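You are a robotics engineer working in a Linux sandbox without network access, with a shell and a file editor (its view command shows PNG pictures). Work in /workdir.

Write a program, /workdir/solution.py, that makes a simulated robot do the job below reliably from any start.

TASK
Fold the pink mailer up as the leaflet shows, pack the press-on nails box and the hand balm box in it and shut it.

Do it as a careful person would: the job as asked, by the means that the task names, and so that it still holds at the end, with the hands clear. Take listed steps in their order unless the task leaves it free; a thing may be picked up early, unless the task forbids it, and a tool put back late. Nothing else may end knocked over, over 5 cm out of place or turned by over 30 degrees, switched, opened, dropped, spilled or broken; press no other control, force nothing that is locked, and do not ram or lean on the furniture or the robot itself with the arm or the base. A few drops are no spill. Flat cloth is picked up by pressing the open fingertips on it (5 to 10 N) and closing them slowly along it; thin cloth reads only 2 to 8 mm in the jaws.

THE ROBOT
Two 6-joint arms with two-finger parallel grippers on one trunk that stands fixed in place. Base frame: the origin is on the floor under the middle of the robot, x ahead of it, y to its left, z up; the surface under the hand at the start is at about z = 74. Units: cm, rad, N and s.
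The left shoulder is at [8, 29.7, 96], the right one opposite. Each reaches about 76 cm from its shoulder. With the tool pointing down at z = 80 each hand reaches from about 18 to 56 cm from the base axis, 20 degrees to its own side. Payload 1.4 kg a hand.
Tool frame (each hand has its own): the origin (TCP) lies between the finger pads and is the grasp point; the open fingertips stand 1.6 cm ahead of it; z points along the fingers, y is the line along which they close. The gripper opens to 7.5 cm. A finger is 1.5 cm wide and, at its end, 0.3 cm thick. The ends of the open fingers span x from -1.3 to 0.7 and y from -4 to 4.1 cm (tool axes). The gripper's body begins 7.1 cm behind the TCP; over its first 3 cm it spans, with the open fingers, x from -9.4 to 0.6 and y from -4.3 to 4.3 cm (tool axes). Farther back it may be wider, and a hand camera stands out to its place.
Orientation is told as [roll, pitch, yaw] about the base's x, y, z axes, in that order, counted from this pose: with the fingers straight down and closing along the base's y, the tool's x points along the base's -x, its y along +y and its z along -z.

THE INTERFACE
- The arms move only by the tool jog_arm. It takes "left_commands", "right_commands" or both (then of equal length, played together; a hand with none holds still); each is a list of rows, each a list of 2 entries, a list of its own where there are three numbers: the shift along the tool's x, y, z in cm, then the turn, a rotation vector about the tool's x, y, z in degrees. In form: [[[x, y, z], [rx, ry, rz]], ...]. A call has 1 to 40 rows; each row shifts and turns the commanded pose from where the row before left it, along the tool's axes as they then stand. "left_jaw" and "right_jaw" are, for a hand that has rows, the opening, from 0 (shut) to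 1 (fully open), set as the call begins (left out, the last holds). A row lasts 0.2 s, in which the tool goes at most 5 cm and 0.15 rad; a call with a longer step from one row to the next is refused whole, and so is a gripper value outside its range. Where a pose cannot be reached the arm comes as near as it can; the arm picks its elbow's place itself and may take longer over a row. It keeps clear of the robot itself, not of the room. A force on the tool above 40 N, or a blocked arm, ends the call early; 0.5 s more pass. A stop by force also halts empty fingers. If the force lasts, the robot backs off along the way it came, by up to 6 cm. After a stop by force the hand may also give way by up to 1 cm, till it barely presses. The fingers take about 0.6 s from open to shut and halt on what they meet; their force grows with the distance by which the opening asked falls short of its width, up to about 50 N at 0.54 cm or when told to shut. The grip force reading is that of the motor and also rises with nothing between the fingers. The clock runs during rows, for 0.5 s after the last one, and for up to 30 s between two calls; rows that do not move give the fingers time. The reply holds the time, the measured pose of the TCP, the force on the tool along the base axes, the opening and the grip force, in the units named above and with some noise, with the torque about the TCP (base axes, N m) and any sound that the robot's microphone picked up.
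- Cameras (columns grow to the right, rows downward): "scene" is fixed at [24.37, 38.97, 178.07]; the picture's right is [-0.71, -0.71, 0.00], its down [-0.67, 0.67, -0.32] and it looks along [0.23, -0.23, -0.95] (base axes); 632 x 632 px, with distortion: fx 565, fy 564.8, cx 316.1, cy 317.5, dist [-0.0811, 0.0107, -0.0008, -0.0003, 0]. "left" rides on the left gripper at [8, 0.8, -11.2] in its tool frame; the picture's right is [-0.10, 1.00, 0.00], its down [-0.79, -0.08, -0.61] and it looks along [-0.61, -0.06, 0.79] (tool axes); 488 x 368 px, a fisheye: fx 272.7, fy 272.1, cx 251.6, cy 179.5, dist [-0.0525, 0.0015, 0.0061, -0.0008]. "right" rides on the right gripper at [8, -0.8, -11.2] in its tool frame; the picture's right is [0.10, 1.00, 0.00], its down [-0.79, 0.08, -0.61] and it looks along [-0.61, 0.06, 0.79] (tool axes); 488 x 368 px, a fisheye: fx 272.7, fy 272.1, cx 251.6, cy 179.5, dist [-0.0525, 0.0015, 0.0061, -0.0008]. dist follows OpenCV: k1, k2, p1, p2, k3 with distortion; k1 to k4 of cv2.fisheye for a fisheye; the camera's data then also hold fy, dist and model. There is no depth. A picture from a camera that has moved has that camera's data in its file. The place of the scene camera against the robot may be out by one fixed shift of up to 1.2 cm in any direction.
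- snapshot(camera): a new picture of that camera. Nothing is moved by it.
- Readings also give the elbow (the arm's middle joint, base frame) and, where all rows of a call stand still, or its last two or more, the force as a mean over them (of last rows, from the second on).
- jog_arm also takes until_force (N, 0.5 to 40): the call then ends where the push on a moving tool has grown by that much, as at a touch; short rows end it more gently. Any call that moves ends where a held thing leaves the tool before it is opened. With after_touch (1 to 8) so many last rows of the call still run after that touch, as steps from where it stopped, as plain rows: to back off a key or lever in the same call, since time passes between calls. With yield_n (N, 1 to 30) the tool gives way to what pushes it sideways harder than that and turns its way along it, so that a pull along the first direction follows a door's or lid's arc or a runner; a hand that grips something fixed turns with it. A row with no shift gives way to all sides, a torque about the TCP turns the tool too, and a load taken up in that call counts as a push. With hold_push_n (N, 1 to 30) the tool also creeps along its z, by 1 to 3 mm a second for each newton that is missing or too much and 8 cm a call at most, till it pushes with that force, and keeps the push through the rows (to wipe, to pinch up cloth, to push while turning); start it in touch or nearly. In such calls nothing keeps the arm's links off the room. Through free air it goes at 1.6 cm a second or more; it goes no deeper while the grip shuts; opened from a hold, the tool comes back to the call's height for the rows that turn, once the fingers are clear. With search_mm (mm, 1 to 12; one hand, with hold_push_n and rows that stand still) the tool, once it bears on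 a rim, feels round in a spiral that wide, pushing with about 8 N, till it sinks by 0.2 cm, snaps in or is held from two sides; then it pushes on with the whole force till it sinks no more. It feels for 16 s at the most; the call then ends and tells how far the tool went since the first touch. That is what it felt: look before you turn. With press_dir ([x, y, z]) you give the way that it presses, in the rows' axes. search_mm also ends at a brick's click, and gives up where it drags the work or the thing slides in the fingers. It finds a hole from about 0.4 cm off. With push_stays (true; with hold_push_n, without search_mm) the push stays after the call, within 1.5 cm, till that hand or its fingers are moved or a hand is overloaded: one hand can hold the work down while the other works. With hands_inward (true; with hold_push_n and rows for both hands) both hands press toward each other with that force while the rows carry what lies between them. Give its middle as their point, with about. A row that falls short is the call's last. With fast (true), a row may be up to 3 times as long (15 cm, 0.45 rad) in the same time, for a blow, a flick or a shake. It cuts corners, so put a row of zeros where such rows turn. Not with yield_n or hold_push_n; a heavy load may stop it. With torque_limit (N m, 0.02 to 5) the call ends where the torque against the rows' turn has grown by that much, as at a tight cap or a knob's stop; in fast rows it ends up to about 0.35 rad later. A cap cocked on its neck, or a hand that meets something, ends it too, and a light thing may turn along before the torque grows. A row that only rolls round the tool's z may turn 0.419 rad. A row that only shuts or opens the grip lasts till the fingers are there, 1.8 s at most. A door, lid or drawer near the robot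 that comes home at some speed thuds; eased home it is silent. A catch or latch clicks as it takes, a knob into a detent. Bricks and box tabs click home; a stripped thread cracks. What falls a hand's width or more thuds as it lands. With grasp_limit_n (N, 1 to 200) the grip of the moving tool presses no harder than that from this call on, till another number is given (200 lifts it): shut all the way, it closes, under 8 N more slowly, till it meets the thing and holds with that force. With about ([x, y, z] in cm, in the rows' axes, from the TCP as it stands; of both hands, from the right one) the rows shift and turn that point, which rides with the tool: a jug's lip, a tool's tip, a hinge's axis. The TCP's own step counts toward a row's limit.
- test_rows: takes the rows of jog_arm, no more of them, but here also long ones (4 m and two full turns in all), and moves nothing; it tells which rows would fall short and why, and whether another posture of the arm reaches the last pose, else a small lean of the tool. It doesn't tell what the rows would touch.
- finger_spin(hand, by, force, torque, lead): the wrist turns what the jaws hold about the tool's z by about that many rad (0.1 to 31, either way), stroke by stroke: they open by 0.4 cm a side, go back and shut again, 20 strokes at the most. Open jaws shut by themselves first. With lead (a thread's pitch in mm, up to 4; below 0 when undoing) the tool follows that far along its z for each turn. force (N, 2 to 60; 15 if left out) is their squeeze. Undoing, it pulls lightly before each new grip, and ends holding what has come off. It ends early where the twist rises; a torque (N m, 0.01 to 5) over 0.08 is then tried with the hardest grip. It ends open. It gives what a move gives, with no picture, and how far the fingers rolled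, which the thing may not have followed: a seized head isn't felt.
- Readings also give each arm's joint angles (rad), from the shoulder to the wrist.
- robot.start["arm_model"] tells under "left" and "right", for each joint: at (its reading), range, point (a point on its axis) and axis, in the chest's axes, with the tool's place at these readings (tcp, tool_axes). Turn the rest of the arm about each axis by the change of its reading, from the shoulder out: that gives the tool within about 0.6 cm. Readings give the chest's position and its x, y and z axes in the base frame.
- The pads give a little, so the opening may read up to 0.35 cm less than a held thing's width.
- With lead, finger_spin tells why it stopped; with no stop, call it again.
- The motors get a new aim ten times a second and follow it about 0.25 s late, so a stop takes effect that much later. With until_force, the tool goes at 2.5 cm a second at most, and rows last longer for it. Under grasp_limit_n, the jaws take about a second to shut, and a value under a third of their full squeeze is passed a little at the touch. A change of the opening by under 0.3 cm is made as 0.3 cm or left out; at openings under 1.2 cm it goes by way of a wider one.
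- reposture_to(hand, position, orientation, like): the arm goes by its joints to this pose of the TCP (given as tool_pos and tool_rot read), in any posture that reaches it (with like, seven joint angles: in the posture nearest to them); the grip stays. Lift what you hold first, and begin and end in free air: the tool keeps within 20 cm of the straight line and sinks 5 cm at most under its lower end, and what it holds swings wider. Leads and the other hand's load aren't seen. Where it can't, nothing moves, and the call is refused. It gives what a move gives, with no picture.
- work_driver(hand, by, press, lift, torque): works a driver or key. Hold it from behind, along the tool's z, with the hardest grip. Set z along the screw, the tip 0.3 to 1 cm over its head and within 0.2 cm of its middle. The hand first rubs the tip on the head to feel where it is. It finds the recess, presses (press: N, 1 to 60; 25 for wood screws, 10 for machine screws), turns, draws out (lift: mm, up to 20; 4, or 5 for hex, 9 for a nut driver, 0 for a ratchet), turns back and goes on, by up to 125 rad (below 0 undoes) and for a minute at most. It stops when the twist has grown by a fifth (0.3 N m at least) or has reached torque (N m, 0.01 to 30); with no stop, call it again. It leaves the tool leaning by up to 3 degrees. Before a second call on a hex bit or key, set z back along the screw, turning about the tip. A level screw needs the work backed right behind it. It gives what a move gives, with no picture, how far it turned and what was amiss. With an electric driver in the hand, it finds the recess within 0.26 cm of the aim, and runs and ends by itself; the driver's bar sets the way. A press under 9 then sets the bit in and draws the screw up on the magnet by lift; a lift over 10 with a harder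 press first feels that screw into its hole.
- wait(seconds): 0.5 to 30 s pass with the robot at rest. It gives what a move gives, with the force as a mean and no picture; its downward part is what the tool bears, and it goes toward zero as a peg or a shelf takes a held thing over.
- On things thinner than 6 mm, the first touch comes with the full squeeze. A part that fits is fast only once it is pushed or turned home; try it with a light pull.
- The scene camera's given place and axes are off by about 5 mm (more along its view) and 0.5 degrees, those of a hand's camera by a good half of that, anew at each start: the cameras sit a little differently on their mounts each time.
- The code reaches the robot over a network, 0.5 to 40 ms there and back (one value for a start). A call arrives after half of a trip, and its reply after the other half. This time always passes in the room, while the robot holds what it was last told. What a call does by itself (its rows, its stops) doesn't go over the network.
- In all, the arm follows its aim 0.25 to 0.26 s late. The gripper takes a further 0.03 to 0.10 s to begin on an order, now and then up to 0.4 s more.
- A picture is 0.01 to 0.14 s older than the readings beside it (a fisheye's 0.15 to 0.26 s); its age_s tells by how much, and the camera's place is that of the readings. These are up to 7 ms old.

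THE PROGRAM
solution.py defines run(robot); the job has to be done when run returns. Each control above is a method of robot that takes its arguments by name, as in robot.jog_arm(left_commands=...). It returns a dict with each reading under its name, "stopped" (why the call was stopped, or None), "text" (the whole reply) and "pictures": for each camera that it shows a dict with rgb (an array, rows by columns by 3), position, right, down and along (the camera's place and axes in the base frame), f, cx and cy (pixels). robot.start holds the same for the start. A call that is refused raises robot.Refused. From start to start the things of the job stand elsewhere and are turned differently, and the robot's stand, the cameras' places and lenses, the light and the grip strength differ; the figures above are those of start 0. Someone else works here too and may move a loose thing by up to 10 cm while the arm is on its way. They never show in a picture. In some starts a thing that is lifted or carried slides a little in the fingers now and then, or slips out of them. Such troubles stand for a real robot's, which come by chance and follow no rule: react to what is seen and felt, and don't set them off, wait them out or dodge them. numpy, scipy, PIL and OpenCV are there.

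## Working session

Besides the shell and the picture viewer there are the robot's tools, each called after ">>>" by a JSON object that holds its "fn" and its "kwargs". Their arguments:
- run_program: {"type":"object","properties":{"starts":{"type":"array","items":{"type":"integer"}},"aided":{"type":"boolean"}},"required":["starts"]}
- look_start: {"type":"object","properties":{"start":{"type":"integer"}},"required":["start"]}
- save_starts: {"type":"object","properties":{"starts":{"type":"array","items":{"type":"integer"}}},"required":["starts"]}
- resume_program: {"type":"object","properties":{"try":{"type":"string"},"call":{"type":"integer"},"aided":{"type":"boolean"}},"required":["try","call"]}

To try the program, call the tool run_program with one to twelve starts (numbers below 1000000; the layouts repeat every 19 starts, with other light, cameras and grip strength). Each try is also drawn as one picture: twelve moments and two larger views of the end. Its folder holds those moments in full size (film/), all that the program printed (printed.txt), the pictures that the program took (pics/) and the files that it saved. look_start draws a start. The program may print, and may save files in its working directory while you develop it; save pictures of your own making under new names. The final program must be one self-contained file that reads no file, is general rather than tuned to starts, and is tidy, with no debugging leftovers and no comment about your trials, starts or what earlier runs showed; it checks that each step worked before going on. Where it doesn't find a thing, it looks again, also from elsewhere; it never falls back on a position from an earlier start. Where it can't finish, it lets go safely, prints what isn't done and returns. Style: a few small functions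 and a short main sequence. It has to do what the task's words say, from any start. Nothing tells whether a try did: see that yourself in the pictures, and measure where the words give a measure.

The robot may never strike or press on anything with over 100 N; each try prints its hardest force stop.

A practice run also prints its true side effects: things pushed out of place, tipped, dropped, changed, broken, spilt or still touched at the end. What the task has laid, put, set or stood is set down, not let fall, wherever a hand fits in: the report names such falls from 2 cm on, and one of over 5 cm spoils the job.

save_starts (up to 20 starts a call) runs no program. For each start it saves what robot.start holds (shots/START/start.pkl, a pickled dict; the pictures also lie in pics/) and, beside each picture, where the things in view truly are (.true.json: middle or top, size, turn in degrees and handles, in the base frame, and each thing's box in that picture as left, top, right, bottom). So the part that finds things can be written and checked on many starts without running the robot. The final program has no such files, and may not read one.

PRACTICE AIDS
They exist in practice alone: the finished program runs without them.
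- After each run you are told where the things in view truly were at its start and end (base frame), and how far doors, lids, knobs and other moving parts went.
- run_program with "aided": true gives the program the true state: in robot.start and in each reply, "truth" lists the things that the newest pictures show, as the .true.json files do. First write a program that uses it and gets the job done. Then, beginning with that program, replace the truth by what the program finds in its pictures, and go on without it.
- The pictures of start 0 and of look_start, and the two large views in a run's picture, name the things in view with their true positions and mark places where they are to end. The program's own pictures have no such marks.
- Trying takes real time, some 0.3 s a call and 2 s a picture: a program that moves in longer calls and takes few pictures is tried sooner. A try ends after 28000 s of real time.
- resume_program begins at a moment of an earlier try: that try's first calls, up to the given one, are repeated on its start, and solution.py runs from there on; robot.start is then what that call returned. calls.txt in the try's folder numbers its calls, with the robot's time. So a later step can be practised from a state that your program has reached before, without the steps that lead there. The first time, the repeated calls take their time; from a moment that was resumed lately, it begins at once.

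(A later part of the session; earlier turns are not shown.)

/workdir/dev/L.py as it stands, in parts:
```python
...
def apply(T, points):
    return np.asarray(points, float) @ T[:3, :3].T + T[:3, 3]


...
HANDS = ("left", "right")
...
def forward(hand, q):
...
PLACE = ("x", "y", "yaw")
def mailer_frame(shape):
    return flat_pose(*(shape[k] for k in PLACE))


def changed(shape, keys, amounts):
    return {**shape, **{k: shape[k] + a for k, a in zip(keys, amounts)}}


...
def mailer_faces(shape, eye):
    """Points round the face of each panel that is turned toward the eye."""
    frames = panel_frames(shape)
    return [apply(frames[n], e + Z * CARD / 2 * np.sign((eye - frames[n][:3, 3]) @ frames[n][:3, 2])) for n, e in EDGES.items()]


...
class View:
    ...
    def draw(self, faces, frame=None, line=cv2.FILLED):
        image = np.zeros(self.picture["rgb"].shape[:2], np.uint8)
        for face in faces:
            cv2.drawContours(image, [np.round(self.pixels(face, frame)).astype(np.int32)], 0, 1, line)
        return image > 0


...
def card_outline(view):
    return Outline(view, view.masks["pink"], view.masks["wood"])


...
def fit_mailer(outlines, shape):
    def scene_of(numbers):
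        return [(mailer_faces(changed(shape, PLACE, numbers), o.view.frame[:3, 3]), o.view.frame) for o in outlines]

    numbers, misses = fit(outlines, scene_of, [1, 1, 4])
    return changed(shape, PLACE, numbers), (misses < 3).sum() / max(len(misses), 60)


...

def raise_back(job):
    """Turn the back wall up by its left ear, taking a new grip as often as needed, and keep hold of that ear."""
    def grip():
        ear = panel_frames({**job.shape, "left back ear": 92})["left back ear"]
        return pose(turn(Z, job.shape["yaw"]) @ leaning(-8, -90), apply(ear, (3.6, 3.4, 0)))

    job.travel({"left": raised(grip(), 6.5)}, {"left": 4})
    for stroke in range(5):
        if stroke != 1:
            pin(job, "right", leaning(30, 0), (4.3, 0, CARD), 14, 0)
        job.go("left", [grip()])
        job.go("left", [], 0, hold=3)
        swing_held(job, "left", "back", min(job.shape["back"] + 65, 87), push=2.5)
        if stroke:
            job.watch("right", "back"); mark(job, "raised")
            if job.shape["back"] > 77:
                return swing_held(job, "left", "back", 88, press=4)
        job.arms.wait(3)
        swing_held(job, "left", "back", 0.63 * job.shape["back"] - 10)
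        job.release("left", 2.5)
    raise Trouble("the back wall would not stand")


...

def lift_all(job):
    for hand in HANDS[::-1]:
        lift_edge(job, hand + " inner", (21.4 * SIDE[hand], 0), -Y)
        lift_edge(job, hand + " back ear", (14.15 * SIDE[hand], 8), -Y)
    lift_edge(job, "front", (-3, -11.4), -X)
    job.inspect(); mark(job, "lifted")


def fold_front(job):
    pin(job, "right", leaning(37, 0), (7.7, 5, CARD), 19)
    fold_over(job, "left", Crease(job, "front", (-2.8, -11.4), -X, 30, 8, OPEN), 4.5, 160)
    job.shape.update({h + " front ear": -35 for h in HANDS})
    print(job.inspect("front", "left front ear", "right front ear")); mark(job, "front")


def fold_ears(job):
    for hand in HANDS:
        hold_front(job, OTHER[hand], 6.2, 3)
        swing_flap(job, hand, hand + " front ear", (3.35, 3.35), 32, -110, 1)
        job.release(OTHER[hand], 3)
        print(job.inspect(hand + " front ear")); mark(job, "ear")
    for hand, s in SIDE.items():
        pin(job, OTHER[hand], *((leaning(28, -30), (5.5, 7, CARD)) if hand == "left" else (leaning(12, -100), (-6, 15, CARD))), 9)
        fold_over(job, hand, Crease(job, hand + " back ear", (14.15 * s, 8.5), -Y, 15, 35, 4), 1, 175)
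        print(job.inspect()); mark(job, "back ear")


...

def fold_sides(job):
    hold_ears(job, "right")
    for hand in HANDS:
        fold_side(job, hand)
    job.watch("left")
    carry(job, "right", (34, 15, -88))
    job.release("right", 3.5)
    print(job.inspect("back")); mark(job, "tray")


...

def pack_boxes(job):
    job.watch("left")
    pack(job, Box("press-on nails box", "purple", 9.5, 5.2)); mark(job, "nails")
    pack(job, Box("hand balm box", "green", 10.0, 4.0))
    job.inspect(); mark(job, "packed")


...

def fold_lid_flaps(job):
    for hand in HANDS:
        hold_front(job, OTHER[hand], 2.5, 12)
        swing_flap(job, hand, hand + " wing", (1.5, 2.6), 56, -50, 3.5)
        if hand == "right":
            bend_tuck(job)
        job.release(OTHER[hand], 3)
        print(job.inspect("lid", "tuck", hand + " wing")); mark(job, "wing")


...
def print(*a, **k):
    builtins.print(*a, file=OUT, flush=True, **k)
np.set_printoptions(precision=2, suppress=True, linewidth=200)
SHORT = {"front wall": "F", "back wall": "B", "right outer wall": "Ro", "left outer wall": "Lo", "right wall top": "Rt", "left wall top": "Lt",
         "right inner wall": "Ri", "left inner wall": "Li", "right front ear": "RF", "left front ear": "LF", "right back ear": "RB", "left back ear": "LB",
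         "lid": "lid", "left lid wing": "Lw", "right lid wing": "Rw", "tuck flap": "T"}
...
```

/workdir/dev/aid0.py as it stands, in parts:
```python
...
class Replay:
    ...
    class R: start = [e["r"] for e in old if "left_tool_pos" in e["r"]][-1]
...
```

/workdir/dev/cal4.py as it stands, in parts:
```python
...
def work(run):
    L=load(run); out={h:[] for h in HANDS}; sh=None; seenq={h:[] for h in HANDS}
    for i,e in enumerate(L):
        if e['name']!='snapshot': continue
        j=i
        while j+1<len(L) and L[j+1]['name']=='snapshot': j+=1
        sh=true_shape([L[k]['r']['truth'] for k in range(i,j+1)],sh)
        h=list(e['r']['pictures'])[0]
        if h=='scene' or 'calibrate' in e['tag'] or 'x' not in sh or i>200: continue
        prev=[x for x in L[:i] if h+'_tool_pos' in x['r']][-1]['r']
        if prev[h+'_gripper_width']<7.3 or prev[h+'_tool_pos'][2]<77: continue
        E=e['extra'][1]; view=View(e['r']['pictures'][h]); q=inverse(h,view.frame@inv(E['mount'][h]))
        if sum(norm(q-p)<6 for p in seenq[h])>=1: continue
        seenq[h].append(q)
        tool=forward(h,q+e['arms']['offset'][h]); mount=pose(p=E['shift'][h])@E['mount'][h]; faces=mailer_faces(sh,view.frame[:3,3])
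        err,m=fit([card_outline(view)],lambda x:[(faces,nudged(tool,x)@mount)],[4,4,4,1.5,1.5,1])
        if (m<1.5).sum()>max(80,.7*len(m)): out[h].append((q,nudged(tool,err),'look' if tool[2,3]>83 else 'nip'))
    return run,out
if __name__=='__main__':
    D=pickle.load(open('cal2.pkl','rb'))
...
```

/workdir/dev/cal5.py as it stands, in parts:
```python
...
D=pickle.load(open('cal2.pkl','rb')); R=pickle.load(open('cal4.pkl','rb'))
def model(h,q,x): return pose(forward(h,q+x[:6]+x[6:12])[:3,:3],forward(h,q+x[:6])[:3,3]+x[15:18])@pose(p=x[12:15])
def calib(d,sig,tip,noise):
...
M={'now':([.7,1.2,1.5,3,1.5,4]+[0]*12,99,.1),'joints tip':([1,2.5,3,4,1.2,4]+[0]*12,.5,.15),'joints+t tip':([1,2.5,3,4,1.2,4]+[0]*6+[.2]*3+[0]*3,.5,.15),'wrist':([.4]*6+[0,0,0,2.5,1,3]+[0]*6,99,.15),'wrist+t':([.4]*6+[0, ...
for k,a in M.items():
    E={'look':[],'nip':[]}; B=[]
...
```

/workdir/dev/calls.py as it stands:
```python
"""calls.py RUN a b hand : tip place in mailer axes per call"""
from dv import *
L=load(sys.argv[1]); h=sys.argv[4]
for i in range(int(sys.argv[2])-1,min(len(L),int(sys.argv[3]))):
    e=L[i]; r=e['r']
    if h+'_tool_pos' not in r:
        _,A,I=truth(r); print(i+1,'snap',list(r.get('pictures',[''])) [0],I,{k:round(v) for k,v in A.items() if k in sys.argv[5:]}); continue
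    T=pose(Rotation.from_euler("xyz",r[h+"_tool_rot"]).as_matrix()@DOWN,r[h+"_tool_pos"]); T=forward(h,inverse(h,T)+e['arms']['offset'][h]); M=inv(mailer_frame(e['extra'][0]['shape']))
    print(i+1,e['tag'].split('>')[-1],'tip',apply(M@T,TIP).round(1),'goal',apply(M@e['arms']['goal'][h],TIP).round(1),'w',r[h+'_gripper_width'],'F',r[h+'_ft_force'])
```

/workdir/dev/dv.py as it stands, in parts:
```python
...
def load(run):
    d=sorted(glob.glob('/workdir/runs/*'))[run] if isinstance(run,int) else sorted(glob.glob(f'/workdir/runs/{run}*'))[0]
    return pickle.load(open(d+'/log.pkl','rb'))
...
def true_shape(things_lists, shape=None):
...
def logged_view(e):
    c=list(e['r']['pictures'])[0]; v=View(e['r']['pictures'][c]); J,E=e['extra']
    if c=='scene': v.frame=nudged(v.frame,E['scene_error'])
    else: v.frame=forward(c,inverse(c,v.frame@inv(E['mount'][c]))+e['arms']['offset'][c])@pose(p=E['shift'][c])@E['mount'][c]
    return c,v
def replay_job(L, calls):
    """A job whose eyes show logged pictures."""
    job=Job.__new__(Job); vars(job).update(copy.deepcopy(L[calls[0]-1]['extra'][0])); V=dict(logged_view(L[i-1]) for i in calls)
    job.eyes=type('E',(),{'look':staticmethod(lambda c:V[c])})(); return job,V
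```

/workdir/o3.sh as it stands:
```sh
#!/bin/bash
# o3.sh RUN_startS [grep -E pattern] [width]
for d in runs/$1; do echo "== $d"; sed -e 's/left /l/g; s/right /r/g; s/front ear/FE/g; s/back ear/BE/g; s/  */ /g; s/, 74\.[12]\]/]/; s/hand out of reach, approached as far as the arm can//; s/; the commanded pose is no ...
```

```bash
cd /workdir/dev; cat > cal6.py <<'E'
exec(open('cal5.py').read().split("for k,a in M.items()")[0])
G={}
for run in R:
    d=D[run]; n,x=calib(d,*M['now']); est=changed(d['shape'],PLACE,n); W=mailer_frame(est)@inv(mailer_frame(d['truth']))
    for h in HANDS:
        for q,T,kind in R[run][h]+[(q,mailer_frame(d['truth'])@inv(mailer_frame(d['shape']))@T,f'cal{i}') for i,(q,T) in enumerate(d['seen'][h])]:
            p=apply(inv(mailer_frame(d['truth'])),T[:3,3]); key=(h,kind,int(round(p[0]/6))*6 if kind=='nip' else 0)
            G.setdefault(key,[]).append(np.r_[(T-forward(h,q))[:3,3],(W@T-model(h,q,x[h]))[:3,3],x[h][3]])
for k,v in sorted(G.items()):
    v=np.array(v); print(k,len(v),'true-read',v.mean(0)[:3],v.std(0)[:3],'resid',v.mean(0)[3:6],v.std(0)[3:6])
    if k[1]=='nip' and abs(k[2])==18: print(v[:,[1,4,6]].T)
E
python3 cal6.py
```

```text
('left', 'cal0', 0) 10 true-read [ 0.11 -0.26 -0.08] [0.12 0.25 0.2 ] resid [-0.01 -0.18 -0.03] [0.02 0.04 0.08]
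('left', 'cal1', 0) 10 true-read [ 0.16 -0.29  0.13] [0.07 0.12 0.17] resid [ 0.02 -0.03  0.07] [0.04 0.03 0.07]
('left', 'cal2', 0) 10 true-read [ 0.11  0.06 -0.11] [0.09 0.18 0.25] resid [ 0.01  0.15 -0.05] [0.03 0.04 0.03]
('left', 'look', 0) 13 true-read [ 0.12 -0.45 -0.15] [0.1  0.22 0.39] resid [-0.05 -0.27 -0.02] [0.04 0.07 0.14]
('left', 'nip', -18) 10 true-read [ 0.11 -0.19 -0.  ] [0.09 0.15 0.13] resid [-0.01 -0.02 -0.01] [0.05 0.05 0.06]
[[-0.09 -0.17 -0.25 -0.31 -0.09 -0.2  -0.25 -0.49 -0.18  0.13]
 [ 0.04 -0.01 -0.08 -0.03 -0.04 -0.09 -0.03 -0.08  0.03  0.04]
 [ 2.22 -1.65 -1.83 -1.04  3.51 -0.17  2.14  1.38 -0.51  3.53]]
('left', 'nip', -12) 10 true-read [ 0.05 -0.12  0.06] [0.08 0.2  0.14] resid [-0.07  0.04  0.02] [0.05 0.04 0.05]
('left', 'nip', -6) 3 true-read [ 0.26 -0.   -0.08] [0.08 0.65 0.26] resid [ 0.08  0.1  -0.14] [0.06 0.11 0.13]
('left', 'nip', 0) 2 true-read [ 0.3   0.39 -0.12] [0.15 0.44 0.21] resid [ 0.14  0.16 -0.12] [0.02 0.02 0.12]
('left', 'nip', 12) 10 true-read [ 0.16  0.86 -0.15] [0.2  0.57 0.16] resid [ 0.05  0.83 -0.22] [0.15 0.12 0.17]
('left', 'nip', 18) 3 true-read [ 0.32  0.68 -0.22] [0.09 0.56 0.1 ] resid [ 0.19  0.84 -0.32] [0.09 0.1  0.05]
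[[ 0.26  1.47  0.33]
 [ 0.8   0.98  0.74]
 [-1.65  1.38 -0.51]]
('right', 'cal0', 0) 10 true-read [ 0.11 -0.13 -0.22] [0.34 0.77 0.45] resid [ 0.06  0.03 -0.08] [0.04 0.05 0.09]
('right', 'cal1', 0) 10 true-read [-0.01  0.02  0.05] [0.17 0.44 0.35] resid [-0.1   0.01  0.19] [0.06 0.05 0.07]
('right', 'cal2', 0) 10 true-read [ 0.16 -0.07 -0.21] [0.23 0.71 0.35] resid [ 0.03  0.01 -0.11] [0.05 0.04 0.06]
('right', 'look', 0) 11 true-read [ 0.08 -0.05 -0.2 ] [0.32 0.63 0.64] resid [-0.07  0.21  0.07] [0.09 0.1  0.21]
('right', 'nip', 18) 7 true-read [ 0.1  -0.1  -0.09] [0.15 0.75 0.21] resid [0.01 0.06 0.03] [0.07 0.04 0.04]
[[-0.99 -0.44  0.89 -0.88  0.48 -0.62  0.84]
 [ 0.06  0.12  0.04 -0.    0.03  0.07  0.07]
 [ 3.93  1.62 -3.19  2.42 -1.63  1.12 -4.16]]
```

```bash
cd /workdir/dev; python3 calls.py 060_start17 186 194 left LB; python3 calls.py 060_start3 2 6 right; cd ..; ./o3.sh '060_start3' 'drag|^\(' ; ./o3.sh '060_start[15]*' ' box |found' 130 | sed 's/\[ /[/'
```

```text
186 fold_over tip [-7.8  8.5  5. ] goal [-7.4  7.7  5.2] w 4.0 F [1.3, 2.2, -1.4]
187 fold_over tip [-5.6  8.4  4.7] goal [-5.6  7.6  4.6] w 4.0 F [0.2, 1.3, 2.7]
188 fold_over tip [-4.3  8.   3.2] goal [-4.5  7.6  3.2] w 4.0 F [-1.3, 1.4, 1.8]
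189 fold_over tip [-3.8  8.1  2.1] goal [-4.   7.9  1.6] w 3.98 F [-0.2, 0.9, 1.1]
190 fold_over tip [-3.8  8.1  2.1] goal [-3.9  8.2  1.4] w 3.98 F [-5.1, 2.8, 5.0]
191 fold_over tip [-3.8  8.1  2.1] goal [-3.9  8.2  1.4] w 3.98 F [-4.9, 2.2, 5.2]
192 fold_over tip [-10.6   8.7   7.6] goal [-10.6   8.5   7.7] w 4.0 F [-0.7, -0.6, -2.0]
193 inspect tip [-10.6   8.9   8.6] goal [-10.6   8.7   8.6] w 4.0 F [-0.7, 0.0, -1.8]
194 inspect tip [-17.   -5.3  11.1] goal [-17.   -5.5  11. ] w 4.0 F [2.7, 1.5, 0.4]
== runs/060_start3
(35, 18, -93) True
@@ 8 t=13.2 drag | est 34.6 18.5 -101.7 | true ([35.2, 18.9], -102.0, 0) 
(35, 18, -93) True
@@ 11 t=19.6 drag | est 34.9 18.6 -96.6 | true ([35.5, 19.0], -96.0, 0) 
(35, 18, -93) True
@@ 14 t=25.7 drag | est 35.0 18.5 -96.4 | true ([35.5, 18.9], -96.0, 0) 
(35, 18, -93) True
@@ 17 t=31.8 drag | est 35.0 18.5 -96.1 | true ([35.6, 18.9], -96.0, 0) 
== runs/060_start10
 box 357 scene purple 0.70 1.00 [41.9 -8.8 74.8] 88 | true ([42.0, -9.3, 75.6], 88.0, 0)
 box 361 rpurple 0.71 0.91 [42.2 -9.7 74.8] 88 | true ([42.0, -9.3, 75.6], 88.0, 0)
@@ 361 t=402.1 found | est 33.7 15.6 -86.7 Lt=90 Li=90 Rt=90 Ri=90 | true ([33.8, 15.3], -87.0, 0) F=90 Ro=90 Lo=90 Rt=80 Lt=81 Ri
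 box 376 rpurple 0.69 0.73 [33.3 16.1 74.3] 94 | true ([33.2, 15.7, 75.1], 93.0, 0)
 box 379 scene green 0.76 0.89 [51.1 -9.1 74.8] 88 | true ([51.3, -9.6, 75.6], 88.0, 0)
 box 383 rgreen 0.73 0.86 [51.5 -10. 74.8] 87 | true ([51.3, -9.6, 75.6], 88.0, 0)
@@ 383 t=425.2 found | est 33.7 15.6 -86.5 Lt=90 Rt=90 Ri=90 | true ([33.7, 15.3], -87.0, 0) F=90 Ro=90 Lo=90 Rt=80 Lt=81 Ri=99 RB
 box 398 rgreen 0.74 0.90 [33.7 16.9 76. ] 94 | true ([33.6, 16.3, 76.8], 94.0, 0)
== runs/060_start14
 box 374 scene purple 0.70 1.00 [60.7 -13.7 74.8] 97 | true ([62.0, -13.9, 75.6], 97.0, 0)
 box 378 rpurple 0.69 1.00 [60.8 -13.9 74.8] 97 | true ([62.0, -13.9, 75.6], 97.0, 0)
@@ 378 t=422.3 found | est 34.3 14.8 -90.2 Lt=90 B=90 Rt=90 Ri=90 | true ([35.2, 14.7], -89.0, 0) F=89 B=89 Ro=90 Lo=90 Rt=81 Lt=8
 box 385 scene purple 0.71 0.98 [58.8 -13.6 74.8] 82 | true ([59.9, -13.9, 75.6], 81.0, 0)
 box 389 rpurple 0.69 0.87 [59. -14. 74.8] 81 | true ([59.9, -13.9, 75.6], 81.0, 0)
@@ 389 t=437.4 found | est 34.3 14.8 -90.2 Lt=90 Li=90 B=90 Rt=90 | true ([35.2, 14.7], -89.0, 0) F=89 B=89 Lo=90 Rt=81 Lt=81 Li=9
 box 404 rpurple 0.72 0.71 [33.7 16.5 74.3] 90 | true ([35.1, 15.3, 75.1], 90.0, 0)
 box 407 scene green 0.76 0.65 [51.4 -14.9 74.8] 97 | true ([52.7, -15.1, 75.6], 97.0, 0)
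 box 411 rgreen 0.74 0.84 [51.8 -15.4 74.8] 97 | true ([52.7, -15.1, 75.6], 97.0, 0)
@@ 411 t=462.1 found | est 34.4 14.9 -90.7 Lt=90 Li=90 B=90 Rt=90 | true ([35.3, 14.6], -89.0, 0) F=89 B=89 Lo=90 Rt=81 Lt=81 Li=9
 box 426 rgreen 0.76 0.78 [34.5 17.3 76. ] 89 | true ([35.9, 15.7, 76.8], 89.0, 0)
== runs/060_start17
 box 367 scene purple 0.70 0.99 [61.5 -24. 74.8] 96 | true ([60.5, -25.1, 75.6], 96.0, 0)
 box 371 rpurple 0.69 1.00 [61.8 -24.6 74.8] 96 | true ([60.5, -25.1, 75.6], 96.0, 0)
@@ 371 t=414.4 found | est 34.4 14.0 -88.9 Lt=90 B=90 Rt=90 Ri=90 | true ([33.6, 13.6], -89.0, 0) F=89 B=90 Lo=90 Rt=80 Lt=81 Ri=9
 box 378 scene purple 0.69 0.98 [59.7 -24.9 74.8] 112 | true ([58.7, -26.0, 75.6], 111.0, 0)
 box 382 rpurple 0.68 0.50 [59.9 -27.3 74.8] 111 | true ([58.7, -26.0, 75.6], 111.0, 0)
@@ 382 t=430.2 found | est 34.4 14.0 -88.9 Lt=90 B=90 | true ([33.6, 13.6], -89.0, 0) F=89 B=90 Lo=90 Lt=81 RB=90 lid=-1 Lw=-1
 box 397 rpurple 0.63 0.91 [34.1 12.6 74.3] 91 | true ([33.3, 11.9, 75.1], 89.0, 0)
 box 400 scene green 0.74 0.94 [70.7 -22.9 74.8] 96 | true ([69.8, -24.1, 75.6], 96.0, 0)
 box 404 rgreen 0.70 0.80 [71.5 -24. 74.8] 98 | true ([69.8, -24.1, 75.6], 96.0, 0)
@@ 404 t=458.1 found | est 34.3 14.6 -89.7 Lt=90 B=90 Rt=90 Ri=90 | true ([33.6, 13.6], -89.0, 0) F=89 B=90 Lo=90 Rt=80 Lt=81 Ri=9
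 box 411 scene green 0.74 0.95 [69.5 -23.1 74.8] 102 | true ([68.8, -24.4, 75.6], 101.0, 0)
 box 415 rgreen 0.71 0.81 [70.3 -23.8 74.8] 103 | true ([68.8, -24.4, 75.6], 101.0, 0)
@@ 415 t=473.3 found | est 34.3 14.6 -89.7 Lt=90 B=90 Rt=90 Ri=90 | true ([33.6, 13.6], -89.0, 0) F=89 B=90 Lo=90 Rt=80 Lt=81 Ri=9
 box 422 scene green 0.75 0.91 [68.4 -23.9 74.8] 110 | true ([67.5, -25.0, 75.6], 110.0, 0)
 box 426 rgreen 0.72 0.80 [69. -24.4 74.8] 110 | true ([67.5, -25.0, 75.6], 110.0, 0)
@@ 426 t=488.6 found | est 34.3 14.6 -89.7 Lt=90 B=90 Rt=90 Ri=90 | true ([33.6, 13.6], -89.0, 0) F=89 B=90 Lo=90 Rt=80 Lt=81 Ri=9
 box 433 scene green 0.73 0.90 [67.3 -24.7 74.8] 120 | true ([66.3, -25.9, 75.6], 118.0, 0)
 box 437 rgreen 0.71 0.93 [67.6 -25.2 74.8] 119 | true ([66.3, -25.9, 75.6], 118.0, 0)
@@ 437 t=503.5 found | est 34.3 14.6 -89.7 Lt=90 B=90 Rt=90 Ri=90 | true ([33.6, 13.6], -89.0, 0) F=89 B=90 Lo=90 Rt=80 Lt=81 Ri=9
 box 444 scene green 0.73 1.00 [66. -25.7 74.8] 128 | true ([65.1, -26.8, 75.6], 127.0, 0)
 box 448 rgreen 0.71 0.95 [66.5 -26.3 74.8] 126 | true ([65.1, -26.8, 75.6], 127.0, 0)
@@ 448 t=518.1 found | est 34.3 14.6 -89.7 Lt=90 B=90 Rt=90 Ri=90 | true ([33.6, 13.6], -89.0, 0) F=89 B=90 Lo=90 Rt=80 Lt=81 Ri=9
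 box 455 scene green 0.72 0.99 [64.9 -26.9 74.8] 139 | true ([63.9, -28.0, 75.6], 138.0, 0)
 box 459 rgreen 0.68 0.78 [65.3 -27.9 74.8] 138 | true ([63.9, -28.0, 75.6], 138.0, 0)
@@ 459 t=533.2 found | est 34.3 14.6 -89.7 Lt=90 B=90 Rt=90 Ri=90 | true ([33.6, 13.6], -89.0, 0) F=89 B=90 Lo=90 Rt=80 Lt=81 Ri=9
 box 474 rgreen 0.76 1.00 [33.7 13. 76. ] 91 | true ([33.0, 12.3, 76.8], 90.0, 0)
== runs/060_start5
 box 391 scene purple 0.71 1.00 [55.7 -17.3 74.8] 2 | true ([55.6, -18.8, 75.6], 0.0, 0)
 box 395 rpurple 0.70 0.91 [55.6 -17.4 74.8] 3 | true ([55.6, -18.8, 75.6], 0.0, 0)
@@ 395 t=435.9 found | est 34.0 14.6 -89.2 Lt=90 Li=90 B=87 Rt=90 | true ([35.1, 13.6], -91.0, 0) F=89 B=89 Ro=90 Lo=90 Rt=81 Lt=8
 box 402 rpurple 0.63 0.82 [55.1 -20.5 74.8] 0 | true ([54.8, -22.0, 75.6], 179.0, 0)
 box 406 scene purple 0.72 0.93 [54.9 -20.4 74.8] 0 | true ([54.8, -22.0, 75.6], 179.0, 0)
 box 410 rpurple 0.72 0.97 [54.7 -20.5 74.8] 1 | true ([54.8, -22.0, 75.6], 179.0, 0)
@@ 410 t=454.5 found | est 34.0 14.5 -88.9 Lt=90 Li=90 B=87 Rt=90 | true ([35.1, 13.6], -91.0, 0) F=89 B=89 Ro=90 Lo=90 Rt=81 Lt=8
 box 425 rpurple 0.71 0.84 [33.7 14.9 74.3] 94 | true ([34.2, 13.7, 75.1], 90.0, 0)
 box 428 scene green 0.77 0.84 [56. -26.4 74.8] 2 | true ([55.8, -28.1, 75.6], 0.0, 0)
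 box 432 rgreen 0.73 0.91 [56. -26.5 74.8] 2 | true ([55.8, -28.1, 75.6], 0.0, 0)
@@ 432 t=480.8 found | est 34.0 14.5 -88.8 Lt=90 Li=90 B=87 | true ([35.1, 13.6], -91.0, 0) F=89 B=89 Lo=90 Lt=81 Li=98 lid=-2
 box 447 rgreen 0.76 0.85 [33.7 15.2 76. ] 92 | true ([34.3, 13.8, 76.8], 89.0, 0)Traceback (most recent call last):
  File "/workdir/dev/calls.py", line 8, in <module>
    T=pose(Rotation.from_euler("xyz",r[h+"_tool_rot"]).as_matrix()@DOWN,r[h+"_tool_pos"]); T=forward(h,inverse(h,T)+e['arms']['offset'][h]); M=inv(mailer_frame(e['extra'][0]['shape']))
                                                                                                                                                   ~~~~~~~~~~~~^^^^^^^^^^^^^^^^^^^^^^^^
  File "/workdir/dev/L.py", line 282, in mailer_frame
    return flat_pose(*(shape[k] for k in PLACE))
  File "/workdir/dev/L.py", line 282, in <genexpr>
    return flat_pose(*(shape[k] for k in PLACE))
                       ~~~~~^^^
KeyError: 'x'
```

```bash
cd /workdir/dev; cat > vis1.py <<'E'
from dv import *
import os
from multiprocessing import Pool
def groups(L):
    sh=None
    for i,e in enumerate(L):
        if e['name']=='snapshot': sh=true_shape([e['r']['truth']],sh) if 'pictures' in e['r'] or i%10==0 else sh
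        if e['name']=='snapshot' and 'scene' in e['r'].get('pictures',{}) and ('inspect' in e['tag'] or 'watch' in e['tag']):
            g=[i+1]
            while g[-1]<len(L) and L[g[-1]]['name']=='snapshot' and L[g[-1]]['tag']==e['tag']: g.append(g[-1]+1)
            sh=true_shape([L[k-1]['r']['truth'] for k in g],sh)
            yield g,e['tag'],sh
def work(run):
    L=load(run); out=[]
    for g,tag,sh in groups(L):
        step=tag.split('>')[0] if not tag.startswith('steps') else tag.split('>')[1]
        folds={'lift_all':['front'],'fold_front':['front','left front ear','right front ear'],'fold_ears':['left front ear','right front ear','left back ear','right back ear'],'raise_back':['back'],
               'fold_sides':['right outer' if 'right' in L[g[-1]-1]['r']['pictures'] else 'left outer'],'pack_boxes':['left wing','right wing','tuck','lid'] if len(g)==3 else [],'fold_lid_flaps':['left wing','right wing','tuck','lid'],'inspect':['lid']}.get(step,[])
        if not folds: continue
        job,V=replay_job(L,g); O=[card_outline(v) for v in V.values()]
        shape,share=fit_mailer(O,job.shape)
        for f in folds:
            A=np.arange(-51,140,3); S=[]
            for a in A:
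                s=[]
                for o in O:
                    faces=mailer_faces({**shape,f:a},o.view.frame[:3,3]); drawn,edges=o.view.draw(faces),o.view.draw(faces,line=3)
                    s.append((o.contrast[edges].sum(),o.inside[drawn].sum()-o.outside[drawn].sum()))
                S.append(s)
            out.append((run,g[0],f,sh[f],share,np.array(S)))
    return out
if __name__=='__main__':
    runs=[os.path.basename(d) for d in sorted(glob.glob('/workdir/runs/057*')+glob.glob('/workdir/runs/06[02]*')+glob.glob('/workdir/runs/05[0-6]*'))]
    pickle.dump(sum(Pool(2).map(work,runs,1),[]),open('vis1.pkl','wb'))
E
time python3 vis1.py; cat > vis2.py <<'E'
import pickle,numpy as np
D=pickle.load(open('vis1.pkl','rb')); A=np.arange(-51,140,3)
print('share',np.percentile([d[4] for d in D],[0,2,10,50]).round(2))
for w in (1/30,1/10,1/3,100):
    G={}
    for run,c,f,t,share,S in D:
        s=S.sum(1)@[1,w]; G.setdefault(f.replace('left ','').replace('right ',''),[]).append((A[s.argmax()]-t,run[:3]+'_'+run[9:],c,round(t),A[s.argmax()]))
    print('w',round(w,2))
    for f,v in G.items():
        bad=[f"{x[1]}:{x[2]} {x[3]}>{x[4]}" for x in v if abs(x[0])>12]
        print('  ',f,len(v),'med',np.median([abs(x[0]) for x in v]).round(1),'bad',len(bad),bad[:4])
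E
python3 vis2.py
```

```text
share [0.45 0.6  0.72 0.86]
w 0.03
   lid 33 med 1.7 bad 5 ['054_0:512 28>9', '055_0:512 92>6', '060_10:499 91>114', '060_17:571 89>129']
   front 24 med 1.7 bad 0 []
   front ear 120 med 2.3 bad 5 ['057_1:119 -14>99', '057_4:160 -10>99', '060_5:196 100>69', '060_5:218 100>66']
   back ear 96 med 3.9 bad 2 ['060_5:168 21>9', '060_5:196 21>9']
   outer 13 med 0.4 bad 0 []
   wing 40 med 2.8 bad 2 ['060_17:506 8>111', '060_5:480 8>39']
   tuck 20 med 4.8 bad 7 ['060_10:401 0>39', '060_10:433 -1>36', '060_14:455 1>30', '060_17:506 0>36']
   back 6 med 1.1 bad 0 []
w 0.1
   lid 33 med 1.6 bad 3 ['054_0:512 28>9', '060_10:499 91>114', '060_17:571 89>111']
   front 24 med 2.2 bad 0 []
   front ear 120 med 2.3 bad 4 ['057_4:160 -10>99', '060_5:196 100>69', '060_5:218 100>66', '060_5:240 100>69']
   back ear 96 med 3.9 bad 2 ['060_5:168 21>9', '060_5:196 21>9']
   outer 13 med 0.4 bad 0 []
   wing 40 med 2.8 bad 2 ['060_17:506 8>111', '060_5:480 8>39']
   tuck 20 med 4.8 bad 7 ['060_10:401 0>39', '060_10:433 -1>36', '060_14:455 1>30', '060_17:506 0>36']
   back 6 med 1.1 bad 0 []
w 0.33
   lid 33 med 1.9 bad 8 ['054_0:512 28>45', '055_0:512 92>114', '056_0:513 92>111', '057_7:532 91>108']
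   front 24 med 2.7 bad 2 ['057_1:119 85>132', '057_4:160 84>138']
   front ear 120 med 2.3 bad 3 ['060_5:196 100>69', '060_5:218 100>66', '060_5:240 100>69']
   back ear 96 med 4.4 bad 1 ['060_5:196 21>9']
   outer 13 med 0.4 bad 0 []
   wing 40 med 2.9 bad 4 ['060_17:506 8>93', '060_17:542 8>-6', '060_17:542 100>33', '060_5:480 8>39']
   tuck 20 med 2.8 bad 6 ['060_10:401 0>39', '060_10:433 -1>36', '060_17:506 0>36', '060_17:542 48>21']
   back 6 med 0.1 bad 0 []
w 100
   lid 33 med 1.9 bad 9 ['054_0:512 28>54', '055_0:512 92>114', '056_0:513 92>114', '057_7:532 91>114']
   front 24 med 3.8 bad 2 ['057_1:119 85>138', '057_4:160 84>138']
   front ear 120 med 2.6 bad 25 ['057_1:148 100>9', '057_1:176 100>18', '057_1:198 98>12', '057_1:198 100>18']
   back ear 96 med 5.0 bad 1 ['060_2:168 13>0']
   outer 13 med 3.4 bad 4 ['057_7:385 90>102', '060_10:340 90>102', '060_14:357 90>120', '060_17:350 90>126']
   wing 40 med 3.7 bad 9 ['060_10:433 101>24', '060_10:470 100>60', '060_17:506 8>39', '060_17:542 8>-6']
   tuck 20 med 3.4 bad 5 ['060_10:433 -1>24', '060_17:506 0>36', '060_17:542 48>21', '060_5:480 0>45']
   back 6 med 0.1 bad 0 []
real	1m48.880s
user	3m31.434s
sys	0m1.495s
```

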